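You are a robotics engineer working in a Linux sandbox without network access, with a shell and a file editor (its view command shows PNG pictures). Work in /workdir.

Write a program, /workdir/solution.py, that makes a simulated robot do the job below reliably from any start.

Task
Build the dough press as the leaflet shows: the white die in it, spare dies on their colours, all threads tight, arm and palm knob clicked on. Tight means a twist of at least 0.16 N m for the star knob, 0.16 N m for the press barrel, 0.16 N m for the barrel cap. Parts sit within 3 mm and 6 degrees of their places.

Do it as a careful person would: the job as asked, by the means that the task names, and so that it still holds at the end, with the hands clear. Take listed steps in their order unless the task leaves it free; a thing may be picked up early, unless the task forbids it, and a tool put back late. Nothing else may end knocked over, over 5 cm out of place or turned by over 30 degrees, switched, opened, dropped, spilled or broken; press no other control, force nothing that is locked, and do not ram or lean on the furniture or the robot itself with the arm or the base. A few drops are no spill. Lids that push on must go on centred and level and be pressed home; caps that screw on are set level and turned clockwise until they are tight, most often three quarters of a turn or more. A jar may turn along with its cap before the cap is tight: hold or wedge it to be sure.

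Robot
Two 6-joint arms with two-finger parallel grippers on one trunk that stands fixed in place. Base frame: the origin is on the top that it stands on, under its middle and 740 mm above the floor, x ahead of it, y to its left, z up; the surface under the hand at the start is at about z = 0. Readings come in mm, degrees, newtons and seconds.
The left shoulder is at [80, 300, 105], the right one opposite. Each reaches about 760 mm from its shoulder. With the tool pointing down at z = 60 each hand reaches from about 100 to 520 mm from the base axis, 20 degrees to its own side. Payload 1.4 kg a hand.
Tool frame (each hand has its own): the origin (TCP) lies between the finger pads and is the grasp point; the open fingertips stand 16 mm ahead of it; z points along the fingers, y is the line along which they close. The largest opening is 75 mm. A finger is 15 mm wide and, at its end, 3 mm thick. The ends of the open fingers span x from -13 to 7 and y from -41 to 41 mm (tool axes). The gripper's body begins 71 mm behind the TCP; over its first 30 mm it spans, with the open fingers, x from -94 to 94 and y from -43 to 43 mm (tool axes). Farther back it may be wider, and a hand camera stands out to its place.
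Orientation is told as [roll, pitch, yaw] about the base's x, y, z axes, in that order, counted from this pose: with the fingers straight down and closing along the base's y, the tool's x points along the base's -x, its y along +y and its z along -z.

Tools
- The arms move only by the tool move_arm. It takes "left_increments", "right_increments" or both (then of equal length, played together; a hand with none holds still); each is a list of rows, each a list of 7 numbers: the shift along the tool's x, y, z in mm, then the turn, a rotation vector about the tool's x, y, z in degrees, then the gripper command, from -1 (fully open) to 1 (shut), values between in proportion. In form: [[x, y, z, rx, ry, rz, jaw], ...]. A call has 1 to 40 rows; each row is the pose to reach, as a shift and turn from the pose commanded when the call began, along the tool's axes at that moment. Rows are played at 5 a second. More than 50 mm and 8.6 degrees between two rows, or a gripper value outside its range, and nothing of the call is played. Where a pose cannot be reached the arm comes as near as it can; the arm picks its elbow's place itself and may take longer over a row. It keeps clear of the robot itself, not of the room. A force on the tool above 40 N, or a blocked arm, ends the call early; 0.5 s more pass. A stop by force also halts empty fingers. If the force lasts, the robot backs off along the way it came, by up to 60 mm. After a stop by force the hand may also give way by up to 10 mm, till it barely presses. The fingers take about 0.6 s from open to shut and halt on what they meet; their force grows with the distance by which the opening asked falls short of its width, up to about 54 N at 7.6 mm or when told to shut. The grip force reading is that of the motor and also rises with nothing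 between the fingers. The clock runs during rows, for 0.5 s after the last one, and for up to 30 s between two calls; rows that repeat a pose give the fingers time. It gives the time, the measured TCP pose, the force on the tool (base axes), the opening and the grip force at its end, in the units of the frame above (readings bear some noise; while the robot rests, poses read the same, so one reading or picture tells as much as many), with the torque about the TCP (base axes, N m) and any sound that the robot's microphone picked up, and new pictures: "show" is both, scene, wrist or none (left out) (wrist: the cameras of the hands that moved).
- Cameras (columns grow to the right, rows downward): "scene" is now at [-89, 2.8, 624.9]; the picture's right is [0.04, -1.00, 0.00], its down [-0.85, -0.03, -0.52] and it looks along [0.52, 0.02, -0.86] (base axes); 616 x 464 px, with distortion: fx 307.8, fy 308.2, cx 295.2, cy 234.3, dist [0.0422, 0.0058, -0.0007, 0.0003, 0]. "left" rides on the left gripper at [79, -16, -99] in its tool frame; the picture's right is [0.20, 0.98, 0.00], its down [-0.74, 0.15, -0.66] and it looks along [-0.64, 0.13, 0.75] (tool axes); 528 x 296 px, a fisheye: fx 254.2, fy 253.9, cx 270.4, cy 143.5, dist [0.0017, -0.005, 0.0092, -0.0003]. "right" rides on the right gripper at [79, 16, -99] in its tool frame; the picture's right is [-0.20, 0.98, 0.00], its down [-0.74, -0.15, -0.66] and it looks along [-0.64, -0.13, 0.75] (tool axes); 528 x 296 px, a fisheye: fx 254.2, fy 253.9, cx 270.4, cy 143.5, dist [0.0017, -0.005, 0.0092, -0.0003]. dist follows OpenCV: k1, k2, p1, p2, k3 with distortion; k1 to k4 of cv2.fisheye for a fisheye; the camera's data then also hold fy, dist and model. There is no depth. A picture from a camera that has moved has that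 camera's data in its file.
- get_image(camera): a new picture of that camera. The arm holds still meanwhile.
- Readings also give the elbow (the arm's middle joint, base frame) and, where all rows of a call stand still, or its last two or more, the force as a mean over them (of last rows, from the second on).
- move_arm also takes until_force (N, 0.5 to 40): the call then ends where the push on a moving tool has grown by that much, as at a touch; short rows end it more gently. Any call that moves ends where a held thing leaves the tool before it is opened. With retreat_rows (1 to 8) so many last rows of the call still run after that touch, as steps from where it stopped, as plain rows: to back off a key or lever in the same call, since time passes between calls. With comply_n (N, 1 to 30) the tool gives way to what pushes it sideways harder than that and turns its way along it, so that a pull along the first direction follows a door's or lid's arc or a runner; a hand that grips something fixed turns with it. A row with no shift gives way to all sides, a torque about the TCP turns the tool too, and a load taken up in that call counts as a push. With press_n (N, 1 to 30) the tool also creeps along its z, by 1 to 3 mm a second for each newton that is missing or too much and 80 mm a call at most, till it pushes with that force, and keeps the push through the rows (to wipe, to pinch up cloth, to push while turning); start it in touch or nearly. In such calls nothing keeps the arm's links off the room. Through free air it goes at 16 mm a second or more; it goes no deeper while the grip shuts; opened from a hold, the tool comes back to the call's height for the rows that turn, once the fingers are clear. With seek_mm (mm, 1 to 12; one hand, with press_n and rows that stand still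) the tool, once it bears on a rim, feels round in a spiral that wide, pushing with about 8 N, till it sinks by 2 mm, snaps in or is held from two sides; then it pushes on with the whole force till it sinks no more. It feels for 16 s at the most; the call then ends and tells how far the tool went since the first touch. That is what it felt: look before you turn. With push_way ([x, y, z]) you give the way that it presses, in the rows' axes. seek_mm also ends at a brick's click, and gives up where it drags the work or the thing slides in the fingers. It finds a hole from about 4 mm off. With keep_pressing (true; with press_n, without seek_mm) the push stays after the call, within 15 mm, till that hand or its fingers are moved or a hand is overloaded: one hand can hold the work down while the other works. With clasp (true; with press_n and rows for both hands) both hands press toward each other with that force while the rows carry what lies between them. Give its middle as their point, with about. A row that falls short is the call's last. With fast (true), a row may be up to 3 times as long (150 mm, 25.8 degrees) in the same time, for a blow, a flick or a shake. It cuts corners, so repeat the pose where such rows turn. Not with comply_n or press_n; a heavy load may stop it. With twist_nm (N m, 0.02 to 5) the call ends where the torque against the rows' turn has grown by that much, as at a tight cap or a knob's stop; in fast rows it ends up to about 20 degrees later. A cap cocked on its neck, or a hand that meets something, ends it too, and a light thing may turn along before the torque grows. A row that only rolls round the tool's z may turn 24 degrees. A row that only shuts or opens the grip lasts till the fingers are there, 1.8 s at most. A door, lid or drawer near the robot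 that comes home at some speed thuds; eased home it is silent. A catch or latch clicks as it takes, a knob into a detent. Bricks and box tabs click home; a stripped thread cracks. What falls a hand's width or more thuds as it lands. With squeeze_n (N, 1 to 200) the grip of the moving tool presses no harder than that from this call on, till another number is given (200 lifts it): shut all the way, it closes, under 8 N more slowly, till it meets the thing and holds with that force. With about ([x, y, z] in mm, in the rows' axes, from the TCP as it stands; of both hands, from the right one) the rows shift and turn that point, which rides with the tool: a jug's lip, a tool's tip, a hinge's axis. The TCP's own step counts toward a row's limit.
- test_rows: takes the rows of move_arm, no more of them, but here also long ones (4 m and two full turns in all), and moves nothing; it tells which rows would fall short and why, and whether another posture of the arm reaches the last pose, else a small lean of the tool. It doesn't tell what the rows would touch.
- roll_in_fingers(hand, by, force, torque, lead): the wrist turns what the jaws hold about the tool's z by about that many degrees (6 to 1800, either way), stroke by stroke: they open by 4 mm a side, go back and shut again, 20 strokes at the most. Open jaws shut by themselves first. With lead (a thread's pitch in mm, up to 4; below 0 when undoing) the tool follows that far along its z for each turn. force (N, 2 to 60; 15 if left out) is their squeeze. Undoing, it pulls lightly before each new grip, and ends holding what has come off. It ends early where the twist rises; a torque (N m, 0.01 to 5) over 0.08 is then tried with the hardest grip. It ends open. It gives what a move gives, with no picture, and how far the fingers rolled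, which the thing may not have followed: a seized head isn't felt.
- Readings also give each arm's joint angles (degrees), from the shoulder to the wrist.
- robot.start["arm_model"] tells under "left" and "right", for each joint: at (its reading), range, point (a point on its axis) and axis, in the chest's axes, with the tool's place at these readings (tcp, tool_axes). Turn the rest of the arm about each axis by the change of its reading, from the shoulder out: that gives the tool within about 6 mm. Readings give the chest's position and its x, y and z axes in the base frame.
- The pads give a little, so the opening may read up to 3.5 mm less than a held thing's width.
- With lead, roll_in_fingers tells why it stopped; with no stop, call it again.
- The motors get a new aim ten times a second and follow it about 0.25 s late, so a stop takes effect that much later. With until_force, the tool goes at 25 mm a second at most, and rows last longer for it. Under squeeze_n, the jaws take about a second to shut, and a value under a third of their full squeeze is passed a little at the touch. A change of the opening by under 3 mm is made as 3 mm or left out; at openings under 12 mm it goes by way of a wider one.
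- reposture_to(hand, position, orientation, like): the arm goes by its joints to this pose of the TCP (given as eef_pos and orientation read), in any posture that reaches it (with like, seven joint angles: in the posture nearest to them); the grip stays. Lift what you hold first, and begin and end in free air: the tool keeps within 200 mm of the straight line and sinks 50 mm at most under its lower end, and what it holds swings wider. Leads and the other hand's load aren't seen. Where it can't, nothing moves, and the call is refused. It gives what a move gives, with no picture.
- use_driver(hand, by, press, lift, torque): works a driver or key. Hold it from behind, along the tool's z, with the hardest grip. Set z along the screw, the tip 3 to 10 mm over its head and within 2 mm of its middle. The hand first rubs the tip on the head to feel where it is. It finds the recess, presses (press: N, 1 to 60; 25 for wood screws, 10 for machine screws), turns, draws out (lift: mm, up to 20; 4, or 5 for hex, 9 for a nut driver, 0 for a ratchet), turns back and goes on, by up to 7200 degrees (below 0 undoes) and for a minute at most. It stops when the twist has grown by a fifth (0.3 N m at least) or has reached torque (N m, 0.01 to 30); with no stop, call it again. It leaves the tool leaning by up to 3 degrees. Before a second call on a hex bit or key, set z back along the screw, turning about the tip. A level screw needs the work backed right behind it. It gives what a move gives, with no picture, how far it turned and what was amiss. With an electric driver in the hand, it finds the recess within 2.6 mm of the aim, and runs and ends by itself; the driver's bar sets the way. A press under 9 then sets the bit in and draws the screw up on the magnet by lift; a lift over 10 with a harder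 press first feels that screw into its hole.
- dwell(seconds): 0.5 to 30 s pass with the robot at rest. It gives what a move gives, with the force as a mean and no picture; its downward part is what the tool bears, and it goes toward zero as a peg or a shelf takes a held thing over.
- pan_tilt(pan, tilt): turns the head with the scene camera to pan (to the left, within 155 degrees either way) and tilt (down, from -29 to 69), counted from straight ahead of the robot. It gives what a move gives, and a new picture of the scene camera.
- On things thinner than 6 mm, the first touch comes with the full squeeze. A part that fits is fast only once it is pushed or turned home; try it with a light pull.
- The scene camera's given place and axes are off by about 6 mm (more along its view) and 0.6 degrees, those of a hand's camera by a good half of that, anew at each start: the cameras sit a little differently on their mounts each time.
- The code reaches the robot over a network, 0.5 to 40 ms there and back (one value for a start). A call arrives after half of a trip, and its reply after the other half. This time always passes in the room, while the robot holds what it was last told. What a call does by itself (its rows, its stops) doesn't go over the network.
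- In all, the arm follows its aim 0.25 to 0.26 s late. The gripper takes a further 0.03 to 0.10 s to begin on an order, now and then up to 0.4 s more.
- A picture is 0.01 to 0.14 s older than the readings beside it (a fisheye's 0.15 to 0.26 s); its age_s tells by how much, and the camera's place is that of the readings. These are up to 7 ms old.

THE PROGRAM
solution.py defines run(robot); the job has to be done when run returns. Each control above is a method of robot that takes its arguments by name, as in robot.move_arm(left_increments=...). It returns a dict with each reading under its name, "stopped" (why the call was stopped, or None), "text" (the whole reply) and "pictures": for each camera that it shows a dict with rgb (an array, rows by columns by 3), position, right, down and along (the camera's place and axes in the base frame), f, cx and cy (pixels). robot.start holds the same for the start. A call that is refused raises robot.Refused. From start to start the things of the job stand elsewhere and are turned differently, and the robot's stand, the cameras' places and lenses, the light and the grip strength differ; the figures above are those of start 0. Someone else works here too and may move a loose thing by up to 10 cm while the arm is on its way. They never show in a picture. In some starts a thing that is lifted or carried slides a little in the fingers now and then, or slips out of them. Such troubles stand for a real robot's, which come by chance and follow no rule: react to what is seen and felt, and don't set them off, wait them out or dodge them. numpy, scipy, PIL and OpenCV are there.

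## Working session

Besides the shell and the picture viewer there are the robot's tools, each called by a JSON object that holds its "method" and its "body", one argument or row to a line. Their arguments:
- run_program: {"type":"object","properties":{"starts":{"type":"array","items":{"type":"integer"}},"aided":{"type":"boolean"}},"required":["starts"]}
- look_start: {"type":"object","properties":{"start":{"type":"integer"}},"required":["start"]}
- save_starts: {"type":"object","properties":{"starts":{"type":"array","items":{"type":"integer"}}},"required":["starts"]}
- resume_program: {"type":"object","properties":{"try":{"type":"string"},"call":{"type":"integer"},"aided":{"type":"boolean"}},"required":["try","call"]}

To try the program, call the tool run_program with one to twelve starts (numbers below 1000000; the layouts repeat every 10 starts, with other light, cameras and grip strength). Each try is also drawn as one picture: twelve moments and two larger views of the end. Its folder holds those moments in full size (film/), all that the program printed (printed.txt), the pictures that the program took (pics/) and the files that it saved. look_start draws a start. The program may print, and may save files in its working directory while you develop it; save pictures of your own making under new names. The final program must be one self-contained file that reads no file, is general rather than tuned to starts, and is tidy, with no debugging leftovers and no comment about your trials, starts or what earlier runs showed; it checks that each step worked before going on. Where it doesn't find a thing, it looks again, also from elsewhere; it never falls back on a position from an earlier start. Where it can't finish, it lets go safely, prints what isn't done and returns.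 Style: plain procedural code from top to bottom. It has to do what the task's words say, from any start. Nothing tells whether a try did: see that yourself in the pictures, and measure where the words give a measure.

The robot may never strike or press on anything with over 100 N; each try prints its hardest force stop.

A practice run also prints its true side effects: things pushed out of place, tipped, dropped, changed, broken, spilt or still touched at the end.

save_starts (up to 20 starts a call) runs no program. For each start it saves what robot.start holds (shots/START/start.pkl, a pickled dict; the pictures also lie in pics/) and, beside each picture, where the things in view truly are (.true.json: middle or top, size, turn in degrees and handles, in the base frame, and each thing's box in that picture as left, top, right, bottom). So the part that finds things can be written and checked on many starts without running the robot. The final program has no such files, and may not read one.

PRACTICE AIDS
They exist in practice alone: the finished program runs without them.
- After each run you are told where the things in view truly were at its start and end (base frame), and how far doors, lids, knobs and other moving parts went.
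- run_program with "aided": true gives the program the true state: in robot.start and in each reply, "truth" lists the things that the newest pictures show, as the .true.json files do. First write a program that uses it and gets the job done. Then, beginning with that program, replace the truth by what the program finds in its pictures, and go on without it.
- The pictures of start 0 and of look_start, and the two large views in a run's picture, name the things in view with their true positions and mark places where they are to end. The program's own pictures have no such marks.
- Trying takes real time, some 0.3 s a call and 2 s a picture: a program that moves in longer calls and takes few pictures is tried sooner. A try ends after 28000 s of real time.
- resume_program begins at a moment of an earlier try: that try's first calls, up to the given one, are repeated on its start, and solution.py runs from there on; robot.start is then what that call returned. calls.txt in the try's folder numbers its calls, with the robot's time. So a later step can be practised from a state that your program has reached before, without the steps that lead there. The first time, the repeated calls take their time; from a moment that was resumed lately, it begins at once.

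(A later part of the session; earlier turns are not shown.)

```bash
cd /workdir; cat src/47_find.py src/50_room.py
```

```text
# ---------------------------------------------------------------- finding things
# A tint is log(red / green), log(blue / green) and log(brightness), less those of the table's wood.

def dots(r, z, x=0.0, y=0.0, count=8):
    a = np.arange(count) * 2 * np.pi / count
    return np.c_[x + r * np.cos(a), y + r * np.sin(a), np.full(count, z)]


TINTS = {'red': ((0.68, 0.18, -0.38), (0.14, 0.13, 0.4)), 'yellow': ((0.07, -0.83, -0.35), (0.1, 0.26, 0.5)),
         'green': ((-0.76, -0.19, -0.45), (0.15, 0.12, 0.4)), 'blue': ((-0.58, 0.78, -0.38), (0.14, 0.13, 0.4)),
         'white': ((-0.17, 0.28, 0.28), (0.06, 0.08, 0.3)), 'orange': ((0.44, -0.44, -0.35), (0.11, 0.18, 0.4)),
         'steel': ((-0.18, 0.29, -0.25), (0.07, 0.09, 0.4)), 'black': ((-0.16, 0.29, -0.85), (0.08, 0.12, 0.3)),
         'brass': ((0.15, -0.95, -0.55), (0.15, 0.3, 0.7)), 'neck': ((0.02, -0.25, -0.4), (0.1, 0.3, 0.45)),
         'wood': ((0.03, 0.0, -0.15), (0.07, 0.09, 0.4)), 'pale wood': ((-0.03, 0.03, 0.15), (0.05, 0.07, 0.35)),
         'dark wood': ((0.085, 0.02, -0.36), (0.035, 0.07, 0.22)), 'napkin': ((-0.36, 0.06, -0.4), (0.11, 0.11, 0.5))}
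PATCHES = {**{name: {name[:-4]: np.r_[dots(18, 12), dots(8, 12, count=4)]} for name in [*POCKETS, 'white die']},
           'stand': {'white': np.array([(x, y, 16) for x in (-122, -80, -20, 70, 122) for y in (-5, 62)]),
                     **{name[:-4]: dots(8, 12, x, POCKET_ROW, 3) for name, x in POCKETS.items()}},
           'leaflet': {'white': np.array([(134 * f - 96, y, 265 * f) for f in (0.03, 0.3, 0.6, 0.9) for y in (-203, -60, 100, 203)])},
           **dict.fromkeys(['left board', 'right board'], {'dark wood': outline(corners(112, 112), 8, gap=40)[:, :3]}),
           'cleaning pin': {'orange': line((0, 0, 26), (0, 0, 60), gap=5)[:, :3]}, 'drip cup': {'steel': np.r_[dots(16, 33), dots(6, 33, count=3)]},
           'press arm': {'white': np.array([(x, y, 11) for x in (-11, 20, 34, 48) for y in (-5, 5)]), 'neck': dots(24, 19, 90)},
           'star knob': {'black': dots(11, 19)}, 'barrel': {'brass': np.r_[dots(22, 6, count=6), dots(20, 43, count=5), dots(20, 78, count=6)]},
           'plunger': {'white': dots(16, 10)}, 'barrel cap': {'brass': np.r_[dots(25, 14), dots(14, 16, count=4)]},
           'palm knob': {'pale wood': np.r_[dots(13, 30), dots(4, 33, count=3)]}}
FIXTURES = ('stand', 'leaflet', 'left board', 'right board')
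ON_THE_LEFT = ('left board', *POCKETS, 'white die', 'cleaning pin', 'drip cup')
TABLE = np.array([[-70.0, -540.0], [660.0, 730.0]])
NOWHERE = shift(-5000)


def lost(name):
    return where(name)[0, 3] < -2000


def support(x, y):
    """The height of the surface at a place, and how far the nearest board's edge is."""
    out = [abs(apply(inv(where(name)), np.stack([x, y, 0 * x], -1))[..., :2]).max(-1) - 125 for name in FIXTURES[2:]]
    return 8.0 * (np.min(out, 0) < 0), abs(np.array(out)).min(0)


def ground(picture):
    """For every third pixel, the point of the table behind it, and whether no arm or known thing is in the way."""
    eye = where(picture['camera'])
    if 'rays' not in picture:
        pixels = np.stack(np.meshgrid(*(np.arange(1.0, n, 3) for n in picture['level'].shape[::-1])), -1)
        lens = np.array([[picture['f'], 0, picture['cx']], [0, picture['fy'], picture['cy']], [0, 0, 1]])
        model = cv2.fisheye if picture['model'] == 'fisheye' else cv2
        rays = model.undistortPoints(pixels.reshape(-1, 1, 2), lens, np.array(picture['dist'], float))[:, 0]
        picture['rays'] = np.c_[rays, np.ones(len(rays))], in_frame(picture, pixels)
    rays, usable = picture['rays']
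    points = rays * ((eye[2, 3] - 9) / np.maximum(-rays @ eye[2, :3], 1e-3))[:, None]
    placed = apply(eye, points)
    free = usable.ravel() & (abs(placed[:, :2] - TABLE.mean(0)) < (TABLE[1] - TABLE[0]) / 2 + 300).all(1)
    free[free] = ~shaded(np.zeros(3), points[free], *picture['arms'])
    free[free] = unhidden(points[free], covers(eye, []))
    return placed.reshape(*usable.shape, 3), free.reshape(usable.shape)


def tints_of(picture):
    """Each pixel's tint, and whether it may show a thing that is not yet known."""
    points, free = ground(picture)
    logs = np.log(picture['smooth'] + 6) @ np.array([[1, -1, 0], [0, -1, 1], [1 / 3] * 3], np.float32).T
    bare = free & (abs(points[..., :2] - (300, 50)) < (260, 500)).all(-1)
    if bare.sum() > 1500:
        on_board = support(*points[bare][:, :2].T)[0][:, None] > 0
        JOB['wood'][picture['camera']] = np.median(logs[1::3, 1::3][bare] - on_board * TINTS['dark wood'][0], 0)
    free = cv2.resize(free.astype(np.float32), None, fx=3, fy=3)
    return logs - JOB['wood'].get(picture['camera'], (0.26, -0.43, 4.67)), np.pad(free, (0, 2))[:logs.shape[0], :logs.shape[1]]


def likeness(tints, colour):
    """How like a colour each pixel is, and how unlike the table."""
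    own, table = (1 / (1 + (((tints - TINTS[c][0]) / TINTS[c][1]) ** 2).sum(-1) ** 2 / 16) for c in (colour, 'wood'))
    return own if 'wood' in colour else own * own / (own + table)


def colour_merit(name, picture, maps, free, poses):
    """How well the thing's colours are seen where these poses put them, and how little of the first is seen around."""
    def share(values, points):
        at = np.round(project(picture, points)).astype(int)
        u, v = np.clip(at[..., 0], 0, free.shape[1] - 1), np.clip(at[..., 1], 0, free.shape[0] - 1)
        weights = free[v, u] * (points[..., 2] > 0)
        return (values[v, u] * weights).sum(-1) / np.maximum(weights.sum(-1), 0.6 * weights.shape[-1])

    T, form, patches = inv(where(picture['camera'])) @ poses, SHAPES[name], PATCHES[name]
    inner = np.mean([share(maps[colour], apply(T, points)) for colour, points in patches.items()], 0)
    if name in FIXTURES:
        halo = apply(T, (form['edges'][::len(form['edges']) // 20, :3] - form['middle']) * 1.12 + form['middle'])
    else:
        halo = apply(T, next(iter(patches.values())).mean(0)[None]) + dots(min(form['size'], 50) + 8, 0, count=12)
    return inner, share(maps[next(iter(patches))], halo) * (name != 'stand')


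def resting_poses(name):
    """The ways in which a thing may lie, its middle over the origin."""
    form, poses = SHAPES[name], []
    for tilt in (0, 93) if name == 'barrel' else (0,):
        T = turn('y', tilt) @ shift(*-form['middle'])
        T = shift(z=-apply(T, form['edges'][:, :3])[:, 2].min()) @ T if tilt else shift(*-form['middle'][:2])
        headings = (np.arange(-135, -44, 7.5) if name == 'stand' else np.arange(-16, 17, 8) if name in FIXTURES
                    else np.arange(0, 360, 15) if tilt or name == 'press arm' else [0])
        poses += list(turn('z', np.array(headings)) @ T)
    return np.array(poses)


def resting_doubt(name, pose):
    """How far from a guessed pose a thing may lie; at a board's edge it may lean."""
    middle, size = SHAPES[name]['middle'], SHAPES[name]['size']
    centre = apply(pose, middle[None])[0]
    if name in FIXTURES:
        cov = spread((9, 9, 0.3), (0.15, 0.15, 3))
    else:
        leaning = support(*centre[:2])[1] < size
        heading = 18 if name == 'star knob' else 7
        cov = spread((4, 4, 3), (9, 9, heading)) if leaning else spread((4, 4, 0.7), (1.5, 1.5, heading))
    carry = adjoint(inv(pose) @ shift(*centre))
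    return carry @ cov @ carry.T


def come_to_rest(name, pose, eye):
    """Slides a seen pose along the line of sight till the thing rests, flat or leaning on a board's edge; gives its doubt too."""
    form = SHAPES[name]
    centre = apply(pose, form['middle'][None])[0]
    way, tilt = angle(pose[1, 2], pose[0, 2]), lean(pose)
    level = turn('z', way) @ turn('y', 93 * (tilt > 50) - tilt) @ turn('z', -way) @ shift(*-centre) @ pose
    ways, tilts = np.meshgrid(np.arange(0, 360, 10), np.arange(0, 33, 1.5))
    tries = turn('z', ways) @ turn('y', tilts) @ turn('z', -ways) @ level
    points = apply(tries, form['edges'][::2, :3]) - (0, 0, form['edges'][:, 2].min())
    for _ in range(3):
        heights = (support(points[..., 0] + centre[0], points[..., 1] + centre[1])[0] - points[..., 2]).max(-1) + 0.01 * tilts
        heights[np.cumsum(heights > heights[0, 0] + 0.3, 0) > 0] = np.inf
        centre = centre + (centre - eye) * (heights.min() - centre[2]) / (centre - eye)[2]
    best = np.unravel_index(heights.argmin(), heights.shape)
    slant = 7 if support(*centre[:2])[1] < 9 else 3 if tilts[best] else 1
    carry = adjoint(inv(tries[best]))
    return shift(*centre) @ tries[best], carry @ spread((50, 50, 0.5 + slant / 4), (slant, slant, 18)) @ carry.T


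def clearance(points, but=None):
    """How far points are from the robot's feet and the known things that stand on the table or the boards."""
    gaps = distance(TRUNK['solids'], points)
    for name in known_things():
        if name not in (but, *FLAT):
            gaps = np.minimum(gaps, distance(SHAPES[name]['solids'], apply(inv(where(name)), points)))
    return gaps


def middle_of(name):
    return apply(where(name), SHAPES[name]['middle'][None])[0]


def expected(name):
    """Where a lost thing is looked for first: where it last was, or else on its side of the stand."""
    if name in JOB['last'] or name == 'stand':
        return JOB['last'].get(name, TABLE.mean(0))
    return middle_of('stand')[:2] + ((280, 0) if name == 'leaflet' else (20, 290 if name in ON_THE_LEFT else -290))


def lose(name):
    if not lost(name):
        JOB['last'][name] = middle_of(name)[:2]
    believe(name, NOWHERE, spread(0, 0))


def sightings(name, picture, tints, free):
    """Fits of a lost thing at the places where its colours are, each with its merit."""
    form, eye, rests = SHAPES[name], where(picture['camera']), resting_poses(name)
    maps = {colour: likeness(tints, colour) for colour in PATCHES[name]}
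    if name == 'palm knob':
        grey = picture['channels'][..., 0] + 6
        around = cv2.medianBlur(np.minimum(grey, 255).astype(np.uint8), 31 if picture['camera'] == 'scene camera' else 81)
        maps['pale wood'] *= np.clip((grey / around - 1.02) / 0.1, 0, 1)
    low, high = expected(name) + [[-170], [170]] if name in FIXTURES else TABLE
    gap = 10 if name in FIXTURES else 5
    x, y = (a.ravel() for a in np.mgrid[low[0]:high[0]:gap, low[1]:high[1]:gap])
    places = shift(x, y, support(x, y)[0] * (name not in FIXTURES))
    if name not in FIXTURES:
        glow = cv2.dilate(cv2.blur(next(iter(maps.values())) * free, (3, 3)), np.ones((21, 21)))
        at = project(picture, apply(inv(eye), places[:, :3, 3] + form['middle'] * (0, 0, 0.7)))
        at = np.clip(at, 0, np.array(free.shape[::-1]) - 1).astype(int)
        places = places[(glow[at[:, 1], at[:, 0]] > 0.25) & (clearance(places[:, :3, 3] + (0, 0, 4)) > 8)]
    if not len(places):
        return []
    merits = np.array([np.subtract(*colour_merit(name, picture, maps, free, places @ rest)) for rest in rests])
    least, found = max(0.12, 0.4 * merits.max()), []
    for _ in range(3 if name in FIXTURES else 6):
        k, i = np.unravel_index(merits.argmax(), merits.shape)
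        if merits[k, i] < least:
            break
        merits[:, norm((places - places[i])[:, :2, 3], axis=1) < max(25, 0.45 * form['size'])] = 0
        for heading in (0, 180) if name == 'barrel' and k else (0,):
            guess = places[i] @ turn('z', heading) @ rests[k]
            believe(name, guess, resting_doubt(name, guess))
            seen = match(name, picture, 0)
            if seen:
                inner, outer = colour_merit(name, picture, maps, free, eye @ seen['pose'])
                whole = unhidden(apply(seen['pose'], edge_points(form, seen['pose'])), [(form, seen['pose'], -0.15)]) @ form['edges'][:, 7]
                place = places[i, :3, 3] + (0, 0, 4)
                merit = (seen['match'] * np.sqrt(max(inner - 0.7 * outer, 0)) * (seen['amount'] / whole) ** 0.3
                         / (1 + (norm(place[:2] - expected(name)) / 520) ** 4)
                         * 0.7 ** sum(norm(place[:2] - other) < 20 for other in JOB['not at'].get(name, [])))
                found.append({**seen, 'name': name, 'guess': guess, 'place': place, 'merit': merit})
    believe(name, NOWHERE, spread(0, 0))
    return found


def scan(picture, names):
    """Looks for those of the things that are lost all over a picture; the best sightings take their places first."""
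    names = [name for name in names if lost(name)]
    if not names:
        return
    tints, free = tints_of(picture)
    for seen in sorted((seen for name in names for seen in sightings(name, picture, tints, free)), key=lambda seen: -seen['merit']):
        name, eye = seen['name'], where(picture['camera'])
        points = apply(eye @ seen['pose'], SHAPES[name]['edges'][::4, :3])
        if seen['merit'] > 0.44 and lost(name) and (name in FIXTURES or min(clearance(points).min() + 7, clearance(seen['place'][None])[0] - 12) > 0):
            if name in (*FIXTURES, 'cleaning pin'):
                believe(name, seen['guess'], resting_doubt(name, seen['guess']) + spread((50, 50, 0), (0, 0, 10)))
            else:
                believe(name, *come_to_rest(name, eye @ seen['pose'], eye[:3, 3]))
            learn_fit(name, picture['camera'], seen, 1 if name in FIXTURES else 2)
    if lost('holder') and not lost('cleaning pin'):
        believe('holder', shift(*middle_of('cleaning pin')[:2]), spread(0, 0))


def chart(picture):
    """Notes where the table ends at the walls, and what the checked napkin covers."""
    tints, unknown = tints_of(picture)
    points, free = ground(picture)
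    wood = np.maximum(likeness(tints, 'wood'), likeness(tints, 'dark wood'))[1::3, 1::3]
    for k, middle in enumerate((-280, 340)):
        strip = free & (abs(points[..., 1 - k] - middle) < 110) & (points[..., k] > 420)
        order = np.argsort(points[strip][:, k])
        if len(order) > 40:
            JOB['walls'][k] = points[strip][order[np.cumsum(wood[strip][order] - 0.5).argmax()], k]
    x, y = np.mgrid[TABLE[0, 0]:JOB['walls'][0]:5, TABLE[0, 1]:JOB['walls'][1]:5]
    at = project(picture, apply(inv(where(picture['camera'])), np.stack([x, y, 0 * x + 6], -1)))
    cloth = cv2.remap(cv2.blur(likeness(tints, 'napkin') * unknown, (3, 3)), at.astype(np.float32), None, cv2.INTER_LINEAR) > 0.5
    cloth = cv2.morphologyEx(cloth.astype(np.uint8), cv2.MORPH_OPEN, np.ones((3, 3)))
    cloth = cv2.morphologyEx(cloth, cv2.MORPH_CLOSE, cv2.getStructuringElement(cv2.MORPH_ELLIPSE, (11, 11)))
    labels = cv2.connectedComponents(cloth)[1]
    areas = np.bincount(labels.ravel(), cloth.ravel())
    if areas.max() > 100:
        JOB['napkin'] = np.stack([x, y], -1)[labels == areas.argmax()]


def napkin_gap(points):
    return cKDTree(JOB['napkin']).query(points[..., :2])[0]


# ---------------------------------------------------------------- room for the arms

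LINK_BALLS = {1: [(0, 0, z, 42) for z in (0, 55, 110, 165, 215, 264)],
              2: [(-60, 0, z, 40) for z in (30, 85, 140, 195, 245)] + [(-42, 0, 0, 48)],
              3: [(0, 0, 37, 40), (0, 0, 74, 40), (-38, 0, 40, 34), (-60, 0, 72, 42)]}
HAND_BALLS = [(-44, 0, -135, 36), (-44, 0, -105, 36), (-78, 0, -100, 20)]
HAND_BALLS += [(x, y, -82, 20) for x in (-78, -44, -10) for y in (-27, 0, 27)]
CAMERA_BALLS = [(79, -16, -101, 21), (45, -12, -116, 13), (15, -6, -130, 13)]
TIP = 17.0
FINGER_BALLS = [(4.7, 1.4, TIP - 2, 2), (-4.3, 1.4, TIP - 2, 2), (4, 2.2, 3, 3), (-11, 2, 3, 3), (3, 3.2, -10, 4.5),
                (-21, 2.5, -10, 4.5), (0, 7, -28, 8), (-17, 7, -28, 8), (-34, 6, -28, 8), (-5, 14, -54, 16), (-30, 14, -54, 16),
                (-55, 11, -50, 14), (-79, 13, -62, 17)]
POLE = [drum(50, 0, 50), drum(36, 0, 105, -12), hull([(x - z * 0.267, y, z) for x, y in corners(24, 24) for z in (0, 700)])]
PLATES = {hand: [prism(corners(36, 100, 60, 300 * s), 0, 6)] for hand, s in SIDE.items()}
BASES = {hand: [drum(42, 0, 105, 60, 300 * s)] for hand, s in SIDE.items()}
TRUNK = {'solids': sum([*BASES.values(), *PLATES.values()], POLE), 'middle': np.zeros(3), 'size': 1000}
LINKS = sum(map(len, LINK_BALLS.values()))
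BULK = LINKS + len(HAND_BALLS) + len(CAMERA_BALLS)
FAR = 60.0
PARKED = np.array([0, -35, 95, 15, 90, 0.0])


def other_hand(hand):
    return 'left' if hand == 'right' else 'right'


def arm_balls(hand, q, opening, load=None):
    """Balls that cover an arm: their centres and radii. Those of the links come first, those of fingers and load last."""
    frames = link_frames(hand, q)
    fingers = np.array(FINGER_BALLS) + (0, opening / 2, 0, 0)
    tool = [HAND_BALLS, np.array(CAMERA_BALLS) * (1, SIDE[hand], 1, 1), fingers, fingers * (1, -1, 1, 1)]
    if load:
        points = edge_points(SHAPES[load[0]], shift(300, 0, 300))
        points = apply(load[1], points[::max(1, len(points) // 40)])
        tool.append(np.c_[points, np.zeros(len(points))])
    groups = {k: np.array(balls, float) for k, balls in {**LINK_BALLS, 6: np.vstack(tool)}.items()}
    return (np.concatenate([apply(frames[k], balls[:, :3]) for k, balls in groups.items()], -2),
            np.concatenate([balls[:, 3] for balls in groups.values()]))


def load_of(hand):
    return next(((name, JOB['things'][name]['pose']) for name in known_things() if JOB['things'][name]['on'] == hand), None)


def room(hand, q, opening, load=None, skip=(), finger_worth=1.0, others=None):
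    """The least gap between an arm at these true joint angles and all else; gaps at fingertips and load may count for more.

    The other arm counts, with a margin, in the given postures or else in its present one.
    """
    centres, radii = arm_balls(hand, q, opening, load)
    other = other_hand(hand)
    placed = apply(where(hand + ' foot'), centres)
    gaps = np.minimum(placed[..., 2], distance(POLE + PLATES[hand] + PLATES[other] + BASES[other], centres))
    gaps[..., 2:] = np.minimum(gaps[..., 2:], (JOB['walls'] - placed[..., 2:, :2]).min(-1))
    own = norm(centres[..., LINKS:, None, :] - centres[..., None, :4, :], axis=-1).min(-1) - radii[0]
    gaps[..., LINKS:] = np.minimum(gaps[..., LINKS:], np.minimum(own, distance(BASES[hand], centres[..., LINKS:, :])))
    for name in known_things():
        if name not in skip and JOB['things'][name]['on'] != hand:
            form, T = SHAPES[name], where(name)
            near = norm(placed - apply(T, form['middle'][None]), axis=-1) < form['size'] + radii + FAR
            gaps[near] = np.minimum(gaps[near], distance(form['solids'], apply(inv(T), placed[near])))
    theirs, sizes = arm_balls(other, others or [posture(other)], JOB[other]['opening'])
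    margins = np.where(np.arange(len(sizes)) < 4, 22, 32)
    for centre, radius in zip(theirs[:, sizes > 7].reshape(-1, 3), np.tile((sizes + margins)[sizes > 7], len(theirs))):
        if abs(centre[1] - np.clip(centre[1], centres[..., 1].min(), centres[..., 1].max())) < 170:
            gaps = np.minimum(gaps, norm(centres - centre, axis=-1) - radius)
    gaps = gaps - radii
    gaps[..., radii < 9] *= finger_worth
    return np.minimum(gaps[..., 1:].min(-1), FAR)


def joints_for(hand, T):
    """The true joint angles that put the tool at a pose."""
    return inverse(hand, inv(where(hand + ' foot')) @ T @ inv(JOB['things'][hand]['pose']))


def slack(hand, q):
    """How far, in degrees, the motors are from their limits and the wrist from the first axis."""
    motors = q - (posture(hand) - JOB[hand]['motors'])
    pitches = np.radians(np.cumsum(motors[..., 1:4], -1))
    out = SHOULDER + (np.sin(pitches) * (UPPER_ARM, FOREARM, WRIST)).sum(-1) - FOREARM_RISE * np.cos(pitches[..., 1])
    return np.minimum(np.minimum(motors - LOWEST, HIGHEST - motors).min(-1), (out - 105) / 3)


def find_way(hand, goal):
    """A smooth way in joint space that keeps clear of things, bent at random till it does."""
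    start, load = posture(hand), load_of(hand)
    opening = JOB['reading'][hand + '_opening'] if load else JOB[hand]['opening']
    along = np.linspace(0, 1, int(np.clip(abs(goal - start).max() / 2.5, 8, 36)))[:, None]
    straight = start + along * (goal - start)
    bows = np.sin(np.pi * along * (1, 2, 3)) / (1, 2, 3)
    ends = room(hand, straight[[0, -1]], opening, load)
    strayed = np.minimum(along, 1 - along)[:, 0] * len(along) * 4
    wanted = np.minimum(32, np.where(along[:, 0] < 0.5, ends[0], ends[1]) + strayed)
    least = min(0, *slack(hand, straight[[0, -1]]))
    random = np.random.default_rng(len(along) + int(JOB['reading']['time']))
    best = np.zeros((3, 6))
    for k, scatter in enumerate((0, 6, 12, 20, 10, 5, 3, 25, 15, 8, 4)):
        tries = best + scatter * random.normal(size=(70 if k else 1, 3, 6)) * random.uniform(0.2, 1, (70 if k else 1, 1, 1))
        tries[0] = best
        ways = straight + bows @ tries
        gaps = room(hand, ways, opening, load)
        lack = np.maximum(wanted - gaps, 0) + 8 * np.maximum(least - slack(hand, ways), 0)
        costs = (lack ** 2).mean(1) + 0.2 * lack.max(1) ** 2 + 0.25 * norm(np.diff(ways, axis=1), axis=2).sum(1)
        i = costs.argmin()
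        best = tries[i]
        fair = (gaps[i] >= np.minimum(wanted - 3, 10)).all() and slack(hand, ways[i]).min() > least - 2
        if lack[i].max() < 4 and k in (0, 4, 5) or fair and k >= 6:
            return ways[i]
    raise RuntimeError('found no clear way for the %s arm' % hand)
```

```bash
cd /workdir; cat src/55_motion.py src/60_plan.py
```

```text
# ---------------------------------------------------------------- moving the arms
# The joints are springs with friction: a command leads its joint by the friction's share, and by that of a wanted force.

LAG = np.array([0.4, 0.8, 0.95, 0.72, 0.72, 0.62])
STIFFNESS = np.radians([80, 80, 80, 10, 10, 10])
WEIGHTS = {'barrel': 2.3, 'barrel cap': 1.3, 'plunger': 0.8, 'press arm': 1.2, 'drip cup': 0.8}


def act(control, **arguments):
    """Calls a control of the robot and takes in its readings."""
    reply = getattr(JOB['robot'], control)(**arguments)
    if 'left_eef_pos' in reply:
        JOB['reading'] = reply
        for hand in SIDE:
            JOB[hand]['motors'] = inverse(hand, read_pose(hand))
    return reply


def anchor(hand):
    """Commands the pose that the tool has, so that the commanded pose is known again."""
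    arm, reading = JOB[hand], JOB['reading']
    arm['command'] = arm['motors']
    act('reposture_to', hand=hand, position=reading[hand + '_eef_pos'], orientation=reading[hand + '_orientation'])
    arm['adrift'] = False


def play(hand, commands, **options):
    """Plays joint commands as rows; raises if they were cut short or the hand lost its load."""
    arm = JOB[hand]
    for k in range(0, len(commands), 40):
        poses = forward(hand, [arm['command'], *commands[k:k + 40]])
        steps = untwist(inv(poses[:-1]) @ poses[1:])
        fast = bool(norm(steps[:, :3], axis=1).max() > 48 or norm(steps[:, 3:], axis=1).max() > 8)
        rows = np.c_[untwist(inv(poses[0]) @ poses[1:]), np.full(len(steps), 1 - arm['opening'] / 37.5)]
        reply = act('move_arm', **{hand + '_increments': rows.tolist()}, fast=fast, **options)
        arm['command'] = commands[k:k + 40][-1]
        halted = reply['stopped'] or 'out of reach' in reply['text'] and 'a pose was out of reach'
        if halted:
            arm['command'], arm['push'], arm['adrift'] = arm['motors'], np.zeros(6), True
        load = load_of(hand)
        if load and reply[hand + '_opening'] < arm['held width'] - 5:
            believe(load[0], where(load[0]), spread(30, 30))
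            raise RuntimeError('the %s slipped out of the fingers' % load[0])
        if halted and 'torque grew' in halted:
            break
        if halted:
            raise RuntimeError('the %s arm stopped: %s' % (hand, halted))
    return reply


def lead_for(hand, q, force):
    """The lead by which the joints bear the load's weight and push the load, or else the fingertips, with a force."""
    load = load_of(hand)
    at = apply(forward(hand, q) @ load[1], SHAPES[load[0]]['middle'][None])[0] if load else forward(hand, q)[:3, 3]
    force = np.add(force, (0, 0, WEIGHTS.get(load[0], 0.2) if load else 0))
    return joint_twists(hand, q)[0].T @ np.r_[force, np.radians(np.cross(at, force))] * 0.0573 / STIFFNESS


def steer(hand, way, rest=2, force=(0, 0, 0), **options):
    """Follows true joint angles, one for each row, with a lead against friction and for a force."""
    arm = JOB[hand]
    if arm['adrift']:
        anchor(hand)
    bend, before = posture(hand) - arm['motors'], arm['motors']
    lead = arm['sag'] + np.clip(arm['command'] - before - arm['push'] - arm['sag'], -2 * LAG, 2 * LAG)
    here, heading, commands = before, np.zeros(6), []
    for q in np.array(way) - bend:
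        moving = abs(q - here) > 0.05
        heading = np.where(moving, np.sign(q - here), heading)
        lead = np.where(moving & (heading * (lead - arm['sag']) < 0.6 * LAG), arm['sag'] + 0.9 * heading * LAG, lead)
        here = np.where(moving, q, here)
        commands.append(here + lead)
    push = lead_for(hand, way[-1], force)
    commands = commands + np.linspace(arm['push'], push, len(commands) + 1)[1:]
    arm['push'] = push
    reply = play(hand, [*commands] + [commands[-1]] * rest, **options)
    if rest > 1 and not np.any(force):
        surprise = np.clip(arm['command'] - arm['motors'] - push - heading * LAG - arm['sag'], -0.7, 0.7)
        arm['sag'] = np.clip(arm['sag'] + 0.45 * surprise * (heading * (arm['motors'] - before) > 0.5), -1.2, 1.2)
    return reply


def paced(hand, way, mm):
    """Cuts a way into rows of at most so many mm, easing in and out."""
    poses = forward(hand, way)
    steps = untwist(inv(poses[:-1]) @ poses[1:])
    lengths = np.max([norm(steps[:, :3], axis=1), 3 * norm(steps[:, 3:], axis=1), 4 * abs(np.diff(way, axis=0)[:, :5]).max(1)], 0)
    marks = np.r_[0, np.cumsum(lengths + 1e-6)]
    count = int(marks[-1] / mm + 0.6) + 1 + (marks[-1] > mm)
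    ramp = np.arange(1, count + 1)
    pace = np.minimum(1, np.minimum(ramp / 2, ramp[::-1] / 2.5))
    return np.stack([np.interp(np.cumsum(pace) / pace.sum() * marks[-1], marks, joint) for joint in np.transpose(way)], 1)


def travel(hand, goal, rest=2):
    steer(hand, paced(hand, find_way(hand, goal), 46 if load_of(hand) else 56), rest)


def line_to(hand, T):
    """The joint angles along the straight line from the tool to a pose."""
    start = where(hand)
    return joints_for(hand, start @ twist(np.linspace(0, 1, 12)[:, None] * untwist(inv(start) @ T)))


def glide(hand, T, mm=12, **options):
    way = line_to(hand, T)
    if slack(hand, way[-1]) < -6:
        raise RuntimeError('a pose is beyond the %s arm' % hand)
    return steer(hand, paced(hand, way, mm), **options)


def draw_back(hand, T, rest):
    """Moves the tool straight towards a pose, as far as the joints allow."""
    way = line_to(hand, T)
    steer(hand, paced(hand, way[:max(2, np.cumprod(slack(hand, way) > -5).sum())], 12), rest)


def settle(hand, T, across, upright):
    """Corrects the tool's place, twice at most, till it is within these tolerances."""
    for _ in range(2):
        if norm((where(hand) - T)[:3, 3] / (across, across, upright)) < 1:
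            break
        glide(hand, T, rest=1)


def relax(hand):
    """Lets the arm stop pushing."""
    arm = JOB[hand]
    rows = 1 + int(abs(arm['push']).sum() / 7)
    arm['push'] = lead_for(hand, posture(hand), 0)
    play(hand, np.linspace(arm['command'], arm['motors'] + arm['sag'] + arm['push'], rows + 1)[1:])


def set_jaws(hand, opening, squeeze=200):
    if JOB[hand]['adrift']:
        anchor(hand)
    JOB[hand]['opening'] = float(opening)
    return play(hand, [JOB[hand]['command']], squeeze_n=squeeze)[hand + '_opening']


def park(hand):
    if abs(posture(hand) - PARKED).max() > 8:
        travel(hand, PARKED, 0)


# ---------------------------------------------------------------- choosing grips
# A grip is the tool's pose in the part's frame. Round parts may be taken from any side and set down in any turn.

def grips(heights, depth, tilts, width, headings=(0,), x=0.0, seating=0.0):
    """Grips whose pads meet the part at these heights, so far ahead of the TCP, with the tool tilted about its closing line."""
    return [{'pose': shift(x, 0, height) @ turn('z', heading) @ turn('y', -tilt) @ DOWN @ shift(z=-depth), 'depth': depth,
             'width': width, 'cost': (tilt / 25) ** 2, 'seating': seating}
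            for height, tilt, heading in itertools.product(heights, tilts, headings)]


BARRED = 1000.0
ARM_RING = 90.0
MILD = (-40, -30, -20, -10, 0, 10, 20, 30, 40)
STEEP = MILD + (-75, -62, -50, 50, 62, 75)
GRIPS = {**dict.fromkeys([*POCKETS, 'white die'], grips([9], 12.5, MILD, 46) + grips([10], 11.5, MILD, 46, seating=2)),
         'cleaning pin': grips([48], 5, STEEP, 13), 'drip cup': grips([22], 5, STEEP, 52),
         'press arm': grips([8], 11.5, MILD, 31.6, (0, 180))
         + grips([8], 11.5, MILD[::2], 66, np.add.outer((0, 180), (-50, -25, 0, 25, 50)).ravel(), ARM_RING, BARRED),
         'star knob': grips([14], 9.5, STEEP, 36), 'barrel': grips([45, 60], 2, STEEP + (88,), 53),
         'plunger': grips([88], 4, STEEP, 9.8) + grips([68], 4, (-10, -5, 0, 5, 10), 9.8, seating=BARRED),
         'barrel cap': grips([10, 12], 10, STEEP, 60), 'palm knob': grips([23.5], 8, STEEP, 40)}

# Each part: what it goes on, its place there, the rims on its way (their height above that place, and how far the part
# must sink past them to count as in), and how it is made fast.
STEPS = {**{name: ('stand', shift(x, POCKET_ROW, POCKET_FLOOR), [(4, 1.3)], 'laid') for name, x in POCKETS.items()},
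         'cleaning pin': ('stand', shift(*PIN_BLOCK, 17.5), [(20.5, 2.5)], 'laid'),
         'drip cup': ('stand', shift(*PRESS_AXIS, POCKET_FLOOR), [(4, 1.8)], 'laid'),
         'press arm': ('stand', shift(*POST, 95), [(25, 2.5), (10.3, 2.5)], 'clicked'),
         'star knob': ('stand', shift(*POST, 107), [(13, 2)], 'screwed'),
         'white die': ('press arm', shift(ARM_RING, 0, 14.8), [(4.9, 1.5)], 'laid'),
         'barrel': ('press arm', shift(ARM_RING, 0, 12.4), [(14.4, 2.5), (7.3, 0.8)], 'screwed'),
         'plunger': ('barrel', shift(z=14.4), [(70.6, 2.5)], 'laid'),
         'barrel cap': ('barrel', shift(z=73), [(45, 2.5), (12, 2)], 'screwed'),
         'palm knob': ('plunger', shift(z=101), [(14, 2)], 'clicked')}


def column(name, key):
    return np.array([grip[key] for grip in GRIPS[name]])


def turns_of(name, step):
    """The turns about its axis that make no difference to a part."""
    return np.zeros(1) if name == 'press arm' else np.arange(0, 360.0, step)


def hover(name):
    """The height over its seat at which a part is clear of all rims; the cap's hole lies deep in its skirt."""
    return STEPS[name][2][0][0] + (26 if name == 'barrel cap' else 14)


def wide(name):
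    return min(75, column(name, 'width').max() + (45 if name == 'plunger' else 20))


def backed_off(name, grip):
    """The grip drawn back along the fingers till their tips are clear of the part; the plunger's rod may stay between them."""
    points = apply(inv(grip), SHAPES[name]['edges'][::5, :3])
    ahead = np.where(abs(points[..., 0] + 10) < 45, points[..., 2], np.inf).min(-1)
    return grip @ shift(z=np.maximum(ahead - TIP - 16, -40 if name == 'plunger' else -np.inf))


def whim(shape):
    """Random costs that grow with each failed try, so that the next one is made differently."""
    return np.random.default_rng(JOB['tries']).uniform(0, 3 * JOB['tries'], shape)


def strain_of(hand, poses, opening, *skip):
    """What it costs to pass through tool poses, the first of them at the work; rows are choices.

    A hand that holds its part already may go a little nearer to the limits.
    """
    q = joints_for(hand, poses)
    spare, leeway = slack(hand, q).min(-1), 4 if load_of(hand) else 2
    costs = np.full(spare.shape, BARRED)
    able = spare > -leeway
    if able.any():
        q, spare = q[able], spare[able]
        gap = room(hand, q, opening, skip=skip, finger_worth=5, others=[PARKED]).min(-1)
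        costs[able] = (BARRED * (gap < 4 - 3 * leeway) + (np.maximum(22 - gap, 0) / 7) ** 2
                       + (np.maximum(10 - spare, 0) / 5) ** 2 + 6 * np.maximum(-spare, 0)
                       + (q[:, 0, 5] / 90) ** 2 + ((q[:, 0, 4] - 90) / 45) ** 2 + (np.maximum(60 - q[:, 0, 2], 0) / 25) ** 2)
    return costs


def handling_costs(hand, name, pose, grip, rise, sunk=0.0):
    """The cost of taking or leaving a part at these poses with these grips."""
    at = shift(z=sunk) @ pose @ grip
    away = shift(z=sunk) @ pose @ backed_off(name, grip)
    return strain_of(hand, np.stack([at, (at + away) / 2, away, shift(z=rise) @ at], -3), wide(name), name)


def cloth_risk(name, tool):
    """How much nearer than 16 mm the napkin is to the fingertips or to what lies between them."""
    tips = np.array([(x, y * wide(name) / 2, TIP) for x in (-6, 6) for y in (-1, -0.7, 0, 0.7, 1)])
    return np.maximum(16 - napkin_gap(apply(tool, tips)).min(-1), 0)


def taking_costs(hand, name, pose):
    """For each grip and each side of the part."""
    grip = turn('z', turns_of(name, 15)) @ column(name, 'pose')[:, None]
    return handling_costs(hand, name, pose, grip, 30) + column(name, 'cost')[:, None] + cloth_risk(name, pose @ grip)


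def seat_of(name):
    parent, seat = STEPS[name][:2]
    return where(parent) @ seat


def seating_costs(hand, name, grip):
    """For each of these grips and each turn of the part on its seat.

    An arm is less steady when it reaches far, and a thread needs room to be turned clockwise.
    """
    fastening = STEPS[name][3]
    seats = seat_of(name) @ turn('z', turns_of(name, 10))
    costs = handling_costs(hand, name, seats, grip[:, None], hover(name), 2.5 if fastening == 'laid' else 0.5)
    costs += (max(norm(seats[0, :2, 3] - (60, 300 * SIDE[hand])) - 400, 0) / 30) ** 2
    if fastening == 'screwed':
        turning = strain_of(hand, (seats @ grip[:, None])[:, :, None], wide(name), name)
        stroke = np.cumprod([np.roll(turning, k, 1) < 12 for k in range(1, 10)], 0).sum(0)
        costs = costs + 0.5 * (9 - stroke) + BARRED * (stroke < 4)
    return costs


def free_places(name, lying=False):
    """Level places where a part can stand or lie for a while, the roomiest first."""
    x, y = np.mgrid[40:570:6.0, -350:510:6.0]
    height, edge = support(x, y)
    points = np.stack([x, y, height + 6], -1)
    gaps = np.min([clearance(points, name), distance(TRUNK['solids'], points) - 30, napkin_gap(points) - 20,
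                   norm(points - middle_of('holder'), axis=-1) - 22, np.where(edge < 7, 0, FAR)], 0)
    middles = np.mgrid[15:len(x) - 15:2, 15:len(x.T) - 15:2].reshape(2, -1)
    places, rests = [], resting_poses(name)[::2]
    for rest in rests[(lean(rests) > 45) == lying]:
        footprint = apply(rest, edge_points(SHAPES[name], shift(100, 0, -3000) @ rest))[:, :2]
        least = gaps[tuple(middles[:, :, None] + np.unique(np.round(footprint / 6).astype(int), axis=0).T[:, None])].min(1)
        merit = np.where(least > 16, least - 0.05 * abs(y[tuple(middles)] - where('stand')[1, 3] + 100), -BARRED)
        for _ in range(4 if lying else 14):
            if merit.max() > -BARRED:
                i, j = middles[:, merit.argmax()]
                merit[norm(middles.T - (i, j), axis=1) < 9] = -BARRED
                places.append(shift(x[i, j], y[i, j], height[i, j]) @ rest)
    return places


def plan(name):
    """The hand and grip with which to take a part, and the place to set it down if it has to be taken anew (else None)."""
    pose, sides = where(name), turns_of(name, 15)
    taking = {hand: taking_costs(hand, name, pose) + whim((len(GRIPS[name]), 1)) + whim(len(sides)) for hand in SIDE}
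    seating = {hand: seating_costs(hand, name, column(name, 'pose')).min(1) + column(name, 'cost') + column(name, 'seating')
               for hand in SIDE}
    choices = [(taking[hand].min(1) + seating[hand], hand, None) for hand in SIDE]
    for lying, fair in ((False, 10), (True, BARRED)):
        for place in free_places(name, lying) if min(costs.min() for costs, _, _ in choices) > fair else []:
            there = {hand: taking_costs(hand, name, place).min(1) for hand in SIDE}
            onward = min((there[hand] + seating[hand]).min() for hand in SIDE)
            detour = 8 + 0.005 * norm((place - pose)[:2, 3])
            choices += [(taking[hand].min(1) + there[hand] + onward + detour, hand, place) for hand in SIDE]
    costs, hand, place = min(choices, key=lambda choice: choice[0].min())
    if costs.min() >= BARRED:
        raise RuntimeError('found no grip for the %s' % name)
    grip = GRIPS[name][costs.argmin()]
    return hand, {**grip, 'pose': turn('z', sides[taking[hand][costs.argmin()].argmin()]) @ grip['pose']}, place
```

```bash
cd /workdir; cat src/65_seek.py src/70_handle.py
```

```text
# ---------------------------------------------------------------- keeping track of the table

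def find_anew(names, picture):
    """Looks for things afresh; those that the picture does not show are taken to be where they were."""
    before = {name: (thing['pose'], JOB['cov'][thing['rows'], thing['rows']].copy(), thing['on'])
              for name, thing in JOB['things'].items() if name in names}
    for name in names:
        lose(name)
    scan(picture, names)
    for name in names:
        if lost(name):
            believe(name, *before[name])
        elif name in JOB['done']:
            JOB['done'].remove(name)


def review(picture):
    """Follows the loose things that are no longer where they were."""
    if spot('stand', picture, (0, NUDGED)) is False:
        find_anew(['stand'], picture)
    loose = [name for name in (*FIXTURES[1:], *STEPS) if not lost(name) and (JOB['things'][name]['on'] is None or name in POCKETS)]
    fits = {name: match(name, picture, spread(1.5, 1.5)) for name in loose if JOB['things'][name]['on'] not in SIDE}
    find_anew([name for name, seen in fits.items() if seen and seen['amount'] > 25 and seen['match'] < 0.55], picture)


def turn_head(pan, tilt):
    return take_in('scene', act('pan_tilt', pan=float(pan), tilt=float(tilt))['pictures']['scene'])


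def look_over(picture):
    """Finds all that is lost in a picture of the head camera."""
    review(picture)
    scan(picture, ['stand'])
    if not lost('stand'):
        scan(picture, FIXTURES)
        scan(picture, STEPS)


def survey():
    """Raises the arms and looks over the whole table; the head ends facing the stand."""
    for hand in SIDE:
        park(hand)
    picture = turn_head(25, 58)
    look_over(picture)
    chart(picture)
    if any(map(lost, SHAPES)):
        look_over(turn_head(-22, 60))
    if lost('stand'):
        raise RuntimeError('the stand is not to be seen')
    look_over(turn_head(angle(*(middle_of('stand') - where('head')[:3, 3])[1::-1]) - 8, 57))


def calibrate(hand):
    """Learns an arm's errors by looking at the stand from two places."""
    park(other_hand(hand))
    for along, near in ((-100, 260), (70, 200)):
        point = apply(where('stand'), np.array([[along * SIDE[hand], 0, PLATE_TOP]]))[0]
        watch(hand, point, ['stand'], hand + ' camera' if near < 250 else None, near)
        picture = look(hand)
        if not spot('stand', picture):
            forget_bends(hand, 1)
            raise RuntimeError('the %s hand does not see the stand where it was' % hand)
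        spot(hand + ' board', picture, least=0.6)


def fold_napkin(near):
    """Pinches the napkin's edge next to a place, if a hand gets there, and lays it back towards the napkin's middle."""
    cloth = JOB['napkin']
    edge = cloth[norm(cloth - near, axis=1).argmin()]
    way = np.r_[unit(cloth.mean(0) - edge), 0]
    inward, headings, tilts = (a.ravel() for a in np.meshgrid((35, 45, 55), np.arange(0, 360, 15), np.arange(0, 61, 10)))
    tips = shift(*edge, 1.5 + 5 * np.sin(np.radians(tilts))) @ shift(*np.outer(way, inward))
    pinch = tips @ turn('z', headings) @ turn('y', -tilts) @ DOWN @ shift(z=-TIP)
    stops = shift(*(np.outer((0, 0, 60, 60, 60), way) + np.outer((0, 60, 55, 30, 95), (0, 0, 1))).T) @ pinch[:, None]
    hand = 'left' if edge[1] > 0 else 'right'
    costs = strain_of(hand, stops, 44) + (tilts / 30) ** 2 + ((inward - 40) / 12) ** 2 + whim(len(tilts))
    if costs.min() >= BARRED:
        return
    pinch, above, carried, laid, clear = stops[costs.argmin()]
    park(other_hand(hand))
    JOB[hand]['opening'] = 44.0
    travel(hand, joints_for(hand, above))
    glide(hand, pinch, 8, force=(0, 0, -1))
    if set_jaws(hand, 0, 20) < 20:
        glide(hand, above, rest=0)
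        glide(hand, carried, rest=0)
        glide(hand, laid)
        above = clear
    set_jaws(hand, 55)
    glide(hand, above, rest=0)
    survey()


def seek(name):
    """Finds a lost part: with the head camera, then with the hands' cameras, and at last under the napkin."""
    if lost(name):
        survey()
    for aside in ((170, -110), (170, 110), (-90, 140), (-90, -140)):
        point = np.r_[np.clip(expected(name) + aside, TABLE[0] + 100, JOB['walls'] - 130), 10]
        hand = 'left' if point[1] > 0 else 'right'
        if lost(name):
            park(other_hand(hand))
        if lost(name) and watch(hand, point, [], near=270):
            picture = look(hand)
            spot('stand', picture, (0, NUDGED))
            scan(picture, [name])
    if lost(name) and JOB['not at'].pop(name, None) and JOB['tries'] % 2:
        survey()
    for _ in range(3):
        if lost(name) and napkin_gap(expected(name)) < 280:
            fold_napkin(expected(name))
    if lost(name):
        raise RuntimeError('the %s is not to be found' % name)


# ---------------------------------------------------------------- taking and leaving parts

def hand_over(name, to, cov):
    """From now on the thing goes with another."""
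    T, _, known = relative(name, to)
    believe(name, T, known + cov, to)


def aim(name, pose):
    """The tool pose that brings a held part to a pose."""
    return pose @ inv(JOB['things'][name]['pose'])


def grasp(name, hand, grip):
    """Closes a hand on a part; tells whether the part was where it was thought to be."""
    park(other_hand(hand))
    JOB[hand]['opening'] = 75.0
    doubt(name, spread(1.5, 1))
    ready = backed_off(name, grip['pose'])
    for _ in range(3):
        travel(hand, joints_for(hand, where(name) @ ready), 3)
        picture = look(hand)
        if not spot(name, picture):
            JOB['not at'].setdefault(name, []).append(middle_of(name)[:2])
            lose(name)
            scan(picture, [name])
            return False
        if norm((where(name) @ ready - where(hand))[:3, 3]) < 9:
            break
    JOB[hand]['opening'] = wide(name)
    glide(hand, where(name) @ ready @ shift(z=12), rest=1)
    for short in (4.5, 0):
        glide(hand, where(name) @ grip['pose'] @ shift(z=-short))
    settle(hand, where(name) @ grip['pose'], 1.8, 1.4)
    width = set_jaws(hand, 0)
    if not -5 < width - grip['width'] < 3:
        doubt(name, SLID)
        raise RuntimeError('missed the %s' % name)
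    JOB[hand].update({'held width': width, 'grip': grip['pose']})
    off = untwist(relative(name, hand)[0] @ grip['pose']) * (1, 0, 1, 0, 1, 0)
    carry = adjoint(grip['pose'] @ shift(z=grip['depth']))
    believe(name, twist(off) @ inv(grip['pose']), carry @ spread((1.5, 0.3, 1.5), (0.6, 2.5, 1.5)) @ carry.T, hand)
    return True


def let_go(name, hand, on, cov):
    grip = inv(JOB['things'][name]['pose'])
    hand_over(name, on, cov)
    set_jaws(hand, wide(name))
    draw_back(hand, where(name) @ backed_off(name, grip), 3)


def study(name, cameras):
    """Looks at a part and at what it is to go on; tells whether the part is seen."""
    doubt(name, spread(0.3, 0.3))
    press_seen, part_seen = [], []
    for camera in cameras:
        picture = look(camera)
        press_seen.append(spot('stand', picture, (0, NUDGED)))
        for other in ('press arm', 'barrel', 'plunger'):
            if other in JOB['done']:
                press_seen.append(spot(other, picture))
        part_seen.append(spot(name, picture, (0, SLID)))
    if False in press_seen and True not in press_seen:
        raise RuntimeError('the stand is not where it was')
    return any(part_seen)


def offset(name):
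    """A part's place over its seat."""
    return (inv(seat_of(name)) @ where(name))[:3, 3]


def set_down(name, hand, place):
    grip = inv(JOB['things'][name]['pose'])
    places = place @ turn('z', turns_of(name, 10))
    place = places[handling_costs(hand, name, places, grip, 30).argmin()]
    travel(hand, joints_for(hand, aim(name, shift(z=25) @ place)), 3)
    spot(name, look(hand))
    glide(hand, aim(name, shift(z=5) @ place), rest=0)
    glide(hand, aim(name, shift(z=-2.5) @ place), 3)
    landed = shift(*(where(name) - place)[:2, 3]) @ place
    let_go(name, hand, None, spread(1, 1))
    believe(name, landed, resting_doubt(name, landed))


def over_seat(name, heading, height, aside=(0, 0, 0)):
    return aim(name, shift(*aside) @ seat_of(name) @ turn('z', heading) @ shift(z=height))


RASTER = [(0, 0)] + [(out, across * (-1) ** k) for k, (out, across) in enumerate(
    [(0, 1.5), (0, 1.5), (0.7, 1.5), (0.7, 2), (-0.7, 2), (-0.7, 2), (-1.4, 2), (-1.4, 2.5), (0, 2.5), (1.4, 2.5), (1.4, 2.5),
     (2.1, 2.5), (2.1, 3), (0.7, 3), (-0.7, 3), (-2.1, 3), (-2.1, 3), (-2.8, 3), (0, 3), (2.8, 3)])]


def feel_in(name, hand, heading, rim, sink):
    """Lowers the part past a rim; if it bears on it, slides it lightly to and fro till it sinks.

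    A die needs only to be centred: the fingertips may bear on the rim, and it drops in when it is let go.
    """
    if offset(name)[2] > rim + 4:
        glide(hand, over_seat(name, heading, rim + 3), 8, rest=3)
        study(name, SIDE)
    settle(hand, over_seat(name, heading, rim + 2), 0.6, 1.5)
    glide(hand, over_seat(name, heading, rim - 4.5), 2, rest=3, force=(0, 0, -0.3))
    outward = unit((seat_of(name) - shift(60, 300 * SIDE[hand]))[:3, 3] * (1, 1, 0))
    drag = 0.8
    for k, (out, across) in enumerate(RASTER):
        study(name, SIDE if k % 4 == 0 else [other_hand(hand)])
        if offset(name)[2] < rim - sink or SHAPES[name] is DIE and k > 2 and norm(offset(name)[:2]) < 1:
            return
        aside = out * outward + across * np.cross([0, 0, 1], outward)
        way = unit((seat_of(name)[:3, 3] + aside - where(name)[:3, 3]) * (1, 1, 0))
        glide(hand, over_seat(name, heading, offset(name)[2] - 2, aside), 2, rest=3, force=drag * way - (0, 0, 1))
        drag = np.clip(drag + 0.15 * (seat_of(name)[:3, 3] + aside - where(name)[:3, 3]) @ way, 0, 3)
    raise RuntimeError('the %s does not go in' % name)


def press(hand, force, rest=2):
    return glide(hand, shift(z=-0.5 * np.sign(force)) @ where(hand), rest=rest, force=(0, 0, -force))


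def holder_of(name):
    return JOB['things'][name]['on'] if JOB['things'][name]['on'] in SIDE else None


def bring(name):
    """Takes a part, by way of the table if need be, into a hand that can seat it."""
    folds = 0
    for _ in range(8):
        if holder_of(name):
            return holder_of(name)
        seek(name)
        hand, grip, place = plan(name)
        if folds < 2 and cloth_risk(name, where(name) @ grip['pose']) > 7:
            folds += 1
            fold_napkin(middle_of(name)[:2])
            continue
        if name == 'barrel' and lean(where(name)) > 45:
            park(other_hand(hand))
            watch(hand, middle_of(name), [name], near=220)
            find_anew([name], look(hand))
            hand, grip, place = plan(name)
        if grasp(name, hand, grip):
            draw_back(hand, shift(z=30) @ where(hand), 0)
            if place is not None:
                set_down(name, hand, place)
    raise RuntimeError('could not get a good grip on the %s' % name)


def observe(name, hand, height):
    """Has the other hand watch a part's seat; tells whether the part is seen."""
    lowered = shift(z=-offset(name)[2]) @ where(hand)
    postures = list(joints_for(hand, np.array([where(hand), lowered, lowered @ shift(z=-40)])))
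    placed = watch(other_hand(hand), seat_of(name)[:3, 3] + (0, 0, height), [name, STEPS[name][0]], hand + ' camera', others=postures)
    return study(name, [hand, other_hand(hand) if placed else 'scene'])


def line_up(name, hand):
    """Brings the held part over its seat; returns the turn in which it is to go on."""
    costs = seating_costs(hand, name, inv(JOB['things'][name]['pose'])[None])[0]
    if costs.min() >= BARRED:
        put_aside(hand)
        raise RuntimeError('the %s cannot be seated with this grip' % name)
    heading = turns_of(name, 10)[np.argmin(costs + whim(len(costs)))]
    travel(hand, joints_for(hand, over_seat(name, heading, hover(name))), 3)
    observe(name, hand, np.mean(STEPS[name][2], 0)[0])
    return heading


def put_aside(hand):
    """Sets down what a hand holds, at a free place."""
    name, held = load_of(hand)
    places = free_places(name) + free_places(name, True)
    costs = [handling_costs(hand, name, place @ turn('z', turns_of(name, 10)), inv(held), 30).min() + lean(place) / 3
             for place in places]
    if not places or min(costs) >= BARRED:
        raise RuntimeError('found no place for the %s' % name)
    set_down(name, hand, places[np.argmin(costs)])


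def lay_in(name, hand, heading):
    glide(hand, over_seat(name, heading, -1.5), 8)
    let_go(name, hand, STEPS[name][0], spread(1.5, 1.5))


def click_on(name, hand, heading):
    glide(hand, over_seat(name, heading, max(0, offset(name)[2] - 5)), 3, rest=0)
    for force in (5, 10, 16, 22, 28, 34):
        if 'heard' in press(hand, force)['text']:
            break
    relax(hand)
    let_go(name, hand, STEPS[name][0], spread(1.5, 1.5))
    doubt('stand', NUDGED / 4)


PITCHES = {'star knob': 1.25, 'barrel': 2.0, 'barrel cap': 2.0}
FIRM = 0.5


def swing(name, hand, grip, headings, heights, pace=56, **options):
    """Turns the tool about the seat's axis, from one heading and height to another."""
    poses = seat_of(name) @ turn('z', np.linspace(*headings, 30)) @ shift(z=np.linspace(*heights, 30)) @ grip
    return steer(hand, paced(hand, joints_for(hand, poses), pace), **options)


def stroke_ends(name, hand, grip, heading):
    """The headings between which the hand can turn the part."""
    ends = []
    for way in (1, -1):
        headings = heading + way * np.arange(0, 220, 5.0)
        poses = seat_of(name) @ turn('z', headings) @ shift(z=[[0], [8]]) @ grip
        costs = strain_of(hand, poses[..., None, :, :], wide(name), name).max(0)
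        ends.append(headings[max(0, np.cumprod(costs < 15).sum() - 1)])
    return ends


def screw_on(name, hand, heading):
    """Turns the part in strokes till the twist rises, and then makes sure that it is tight."""
    parent, seat = STEPS[name][:2]
    press(hand, 2)
    press(hand, 4, 3)
    study(name, SIDE)
    park(other_hand(hand))
    grip, height = inv(JOB['things'][name]['pose']), offset(name)[2]
    believe(name, seat @ shift(z=height), spread((0.4, 0.4, 2), 0.7), parent)
    first, last = stroke_ends(name, hand, JOB[hand]['grip'], heading)
    start, torque, droop, to_go = heading, 0, 0, 1.5 * 360 * max(height, 4) / PITCHES[name]
    for stroke in itertools.count():
        if set_jaws(hand, 0, 22) < JOB[hand]['held width'] - 6:
            raise RuntimeError('missed the %s' % name)
        droop = np.clip(droop + 0.6 * (height - (inv(seat_of(name)) @ where(hand) @ inv(grip))[2, 3]), -2, 7)
        lower = max(0, height - PITCHES[name] * (start - last) / 360)
        reply = swing(name, hand, grip, (start, last), (height, lower), 22, rest=1, force=(0, 0, -(stroke < 2)), twist_nm=0.3)
        held = inv(seat_of(name)) @ where(hand) @ inv(grip)
        end = last + (angle(held[1, 0], held[0, 0]) - last + 90) % 360 - 90
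        height, to_go = np.interp(end, (last, start), (lower, height)), to_go - max(start - end, 40)
        if reply['stopped'] or reply[hand + '_wrist_torque'][2] > 0.25:
            set_jaws(hand, 0)
            for _ in range(6):
                reply = swing(name, hand, grip, (end, end - 1.5), (height, height))
                end, torque = end - 1.5, reply[hand + '_wrist_torque'][2]
                if torque > FIRM:
                    break
            relax(hand)
        set_jaws(hand, wide(name))
        if torque > FIRM or to_go < 0:
            break
        start, grip = first, JOB[hand]['grip']
        swing(name, hand, grip, (end, start), (height, height + droop))
        settle(hand, seat_of(name) @ turn('z', start) @ shift(z=height + droop) @ grip, 2, 1.5)
        relax(hand)
    swing(name, hand, grip, (end, heading), (height, height), rest=0)
    draw_back(hand, seat_of(name) @ turn('z', heading) @ shift(z=height) @ backed_off(name, grip), 3)
    JOB['things'][name]['pose'] = seat @ shift(z=height)
    doubt('stand', NUDGED / 4)
    if torque < FIRM:
        raise RuntimeError('the %s does not get tight' % name)
    observe(name, hand, SHAPES[name]['middle'][2] / 2)


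FASTEN = {'laid': lay_in, 'clicked': click_on, 'screwed': screw_on}
```

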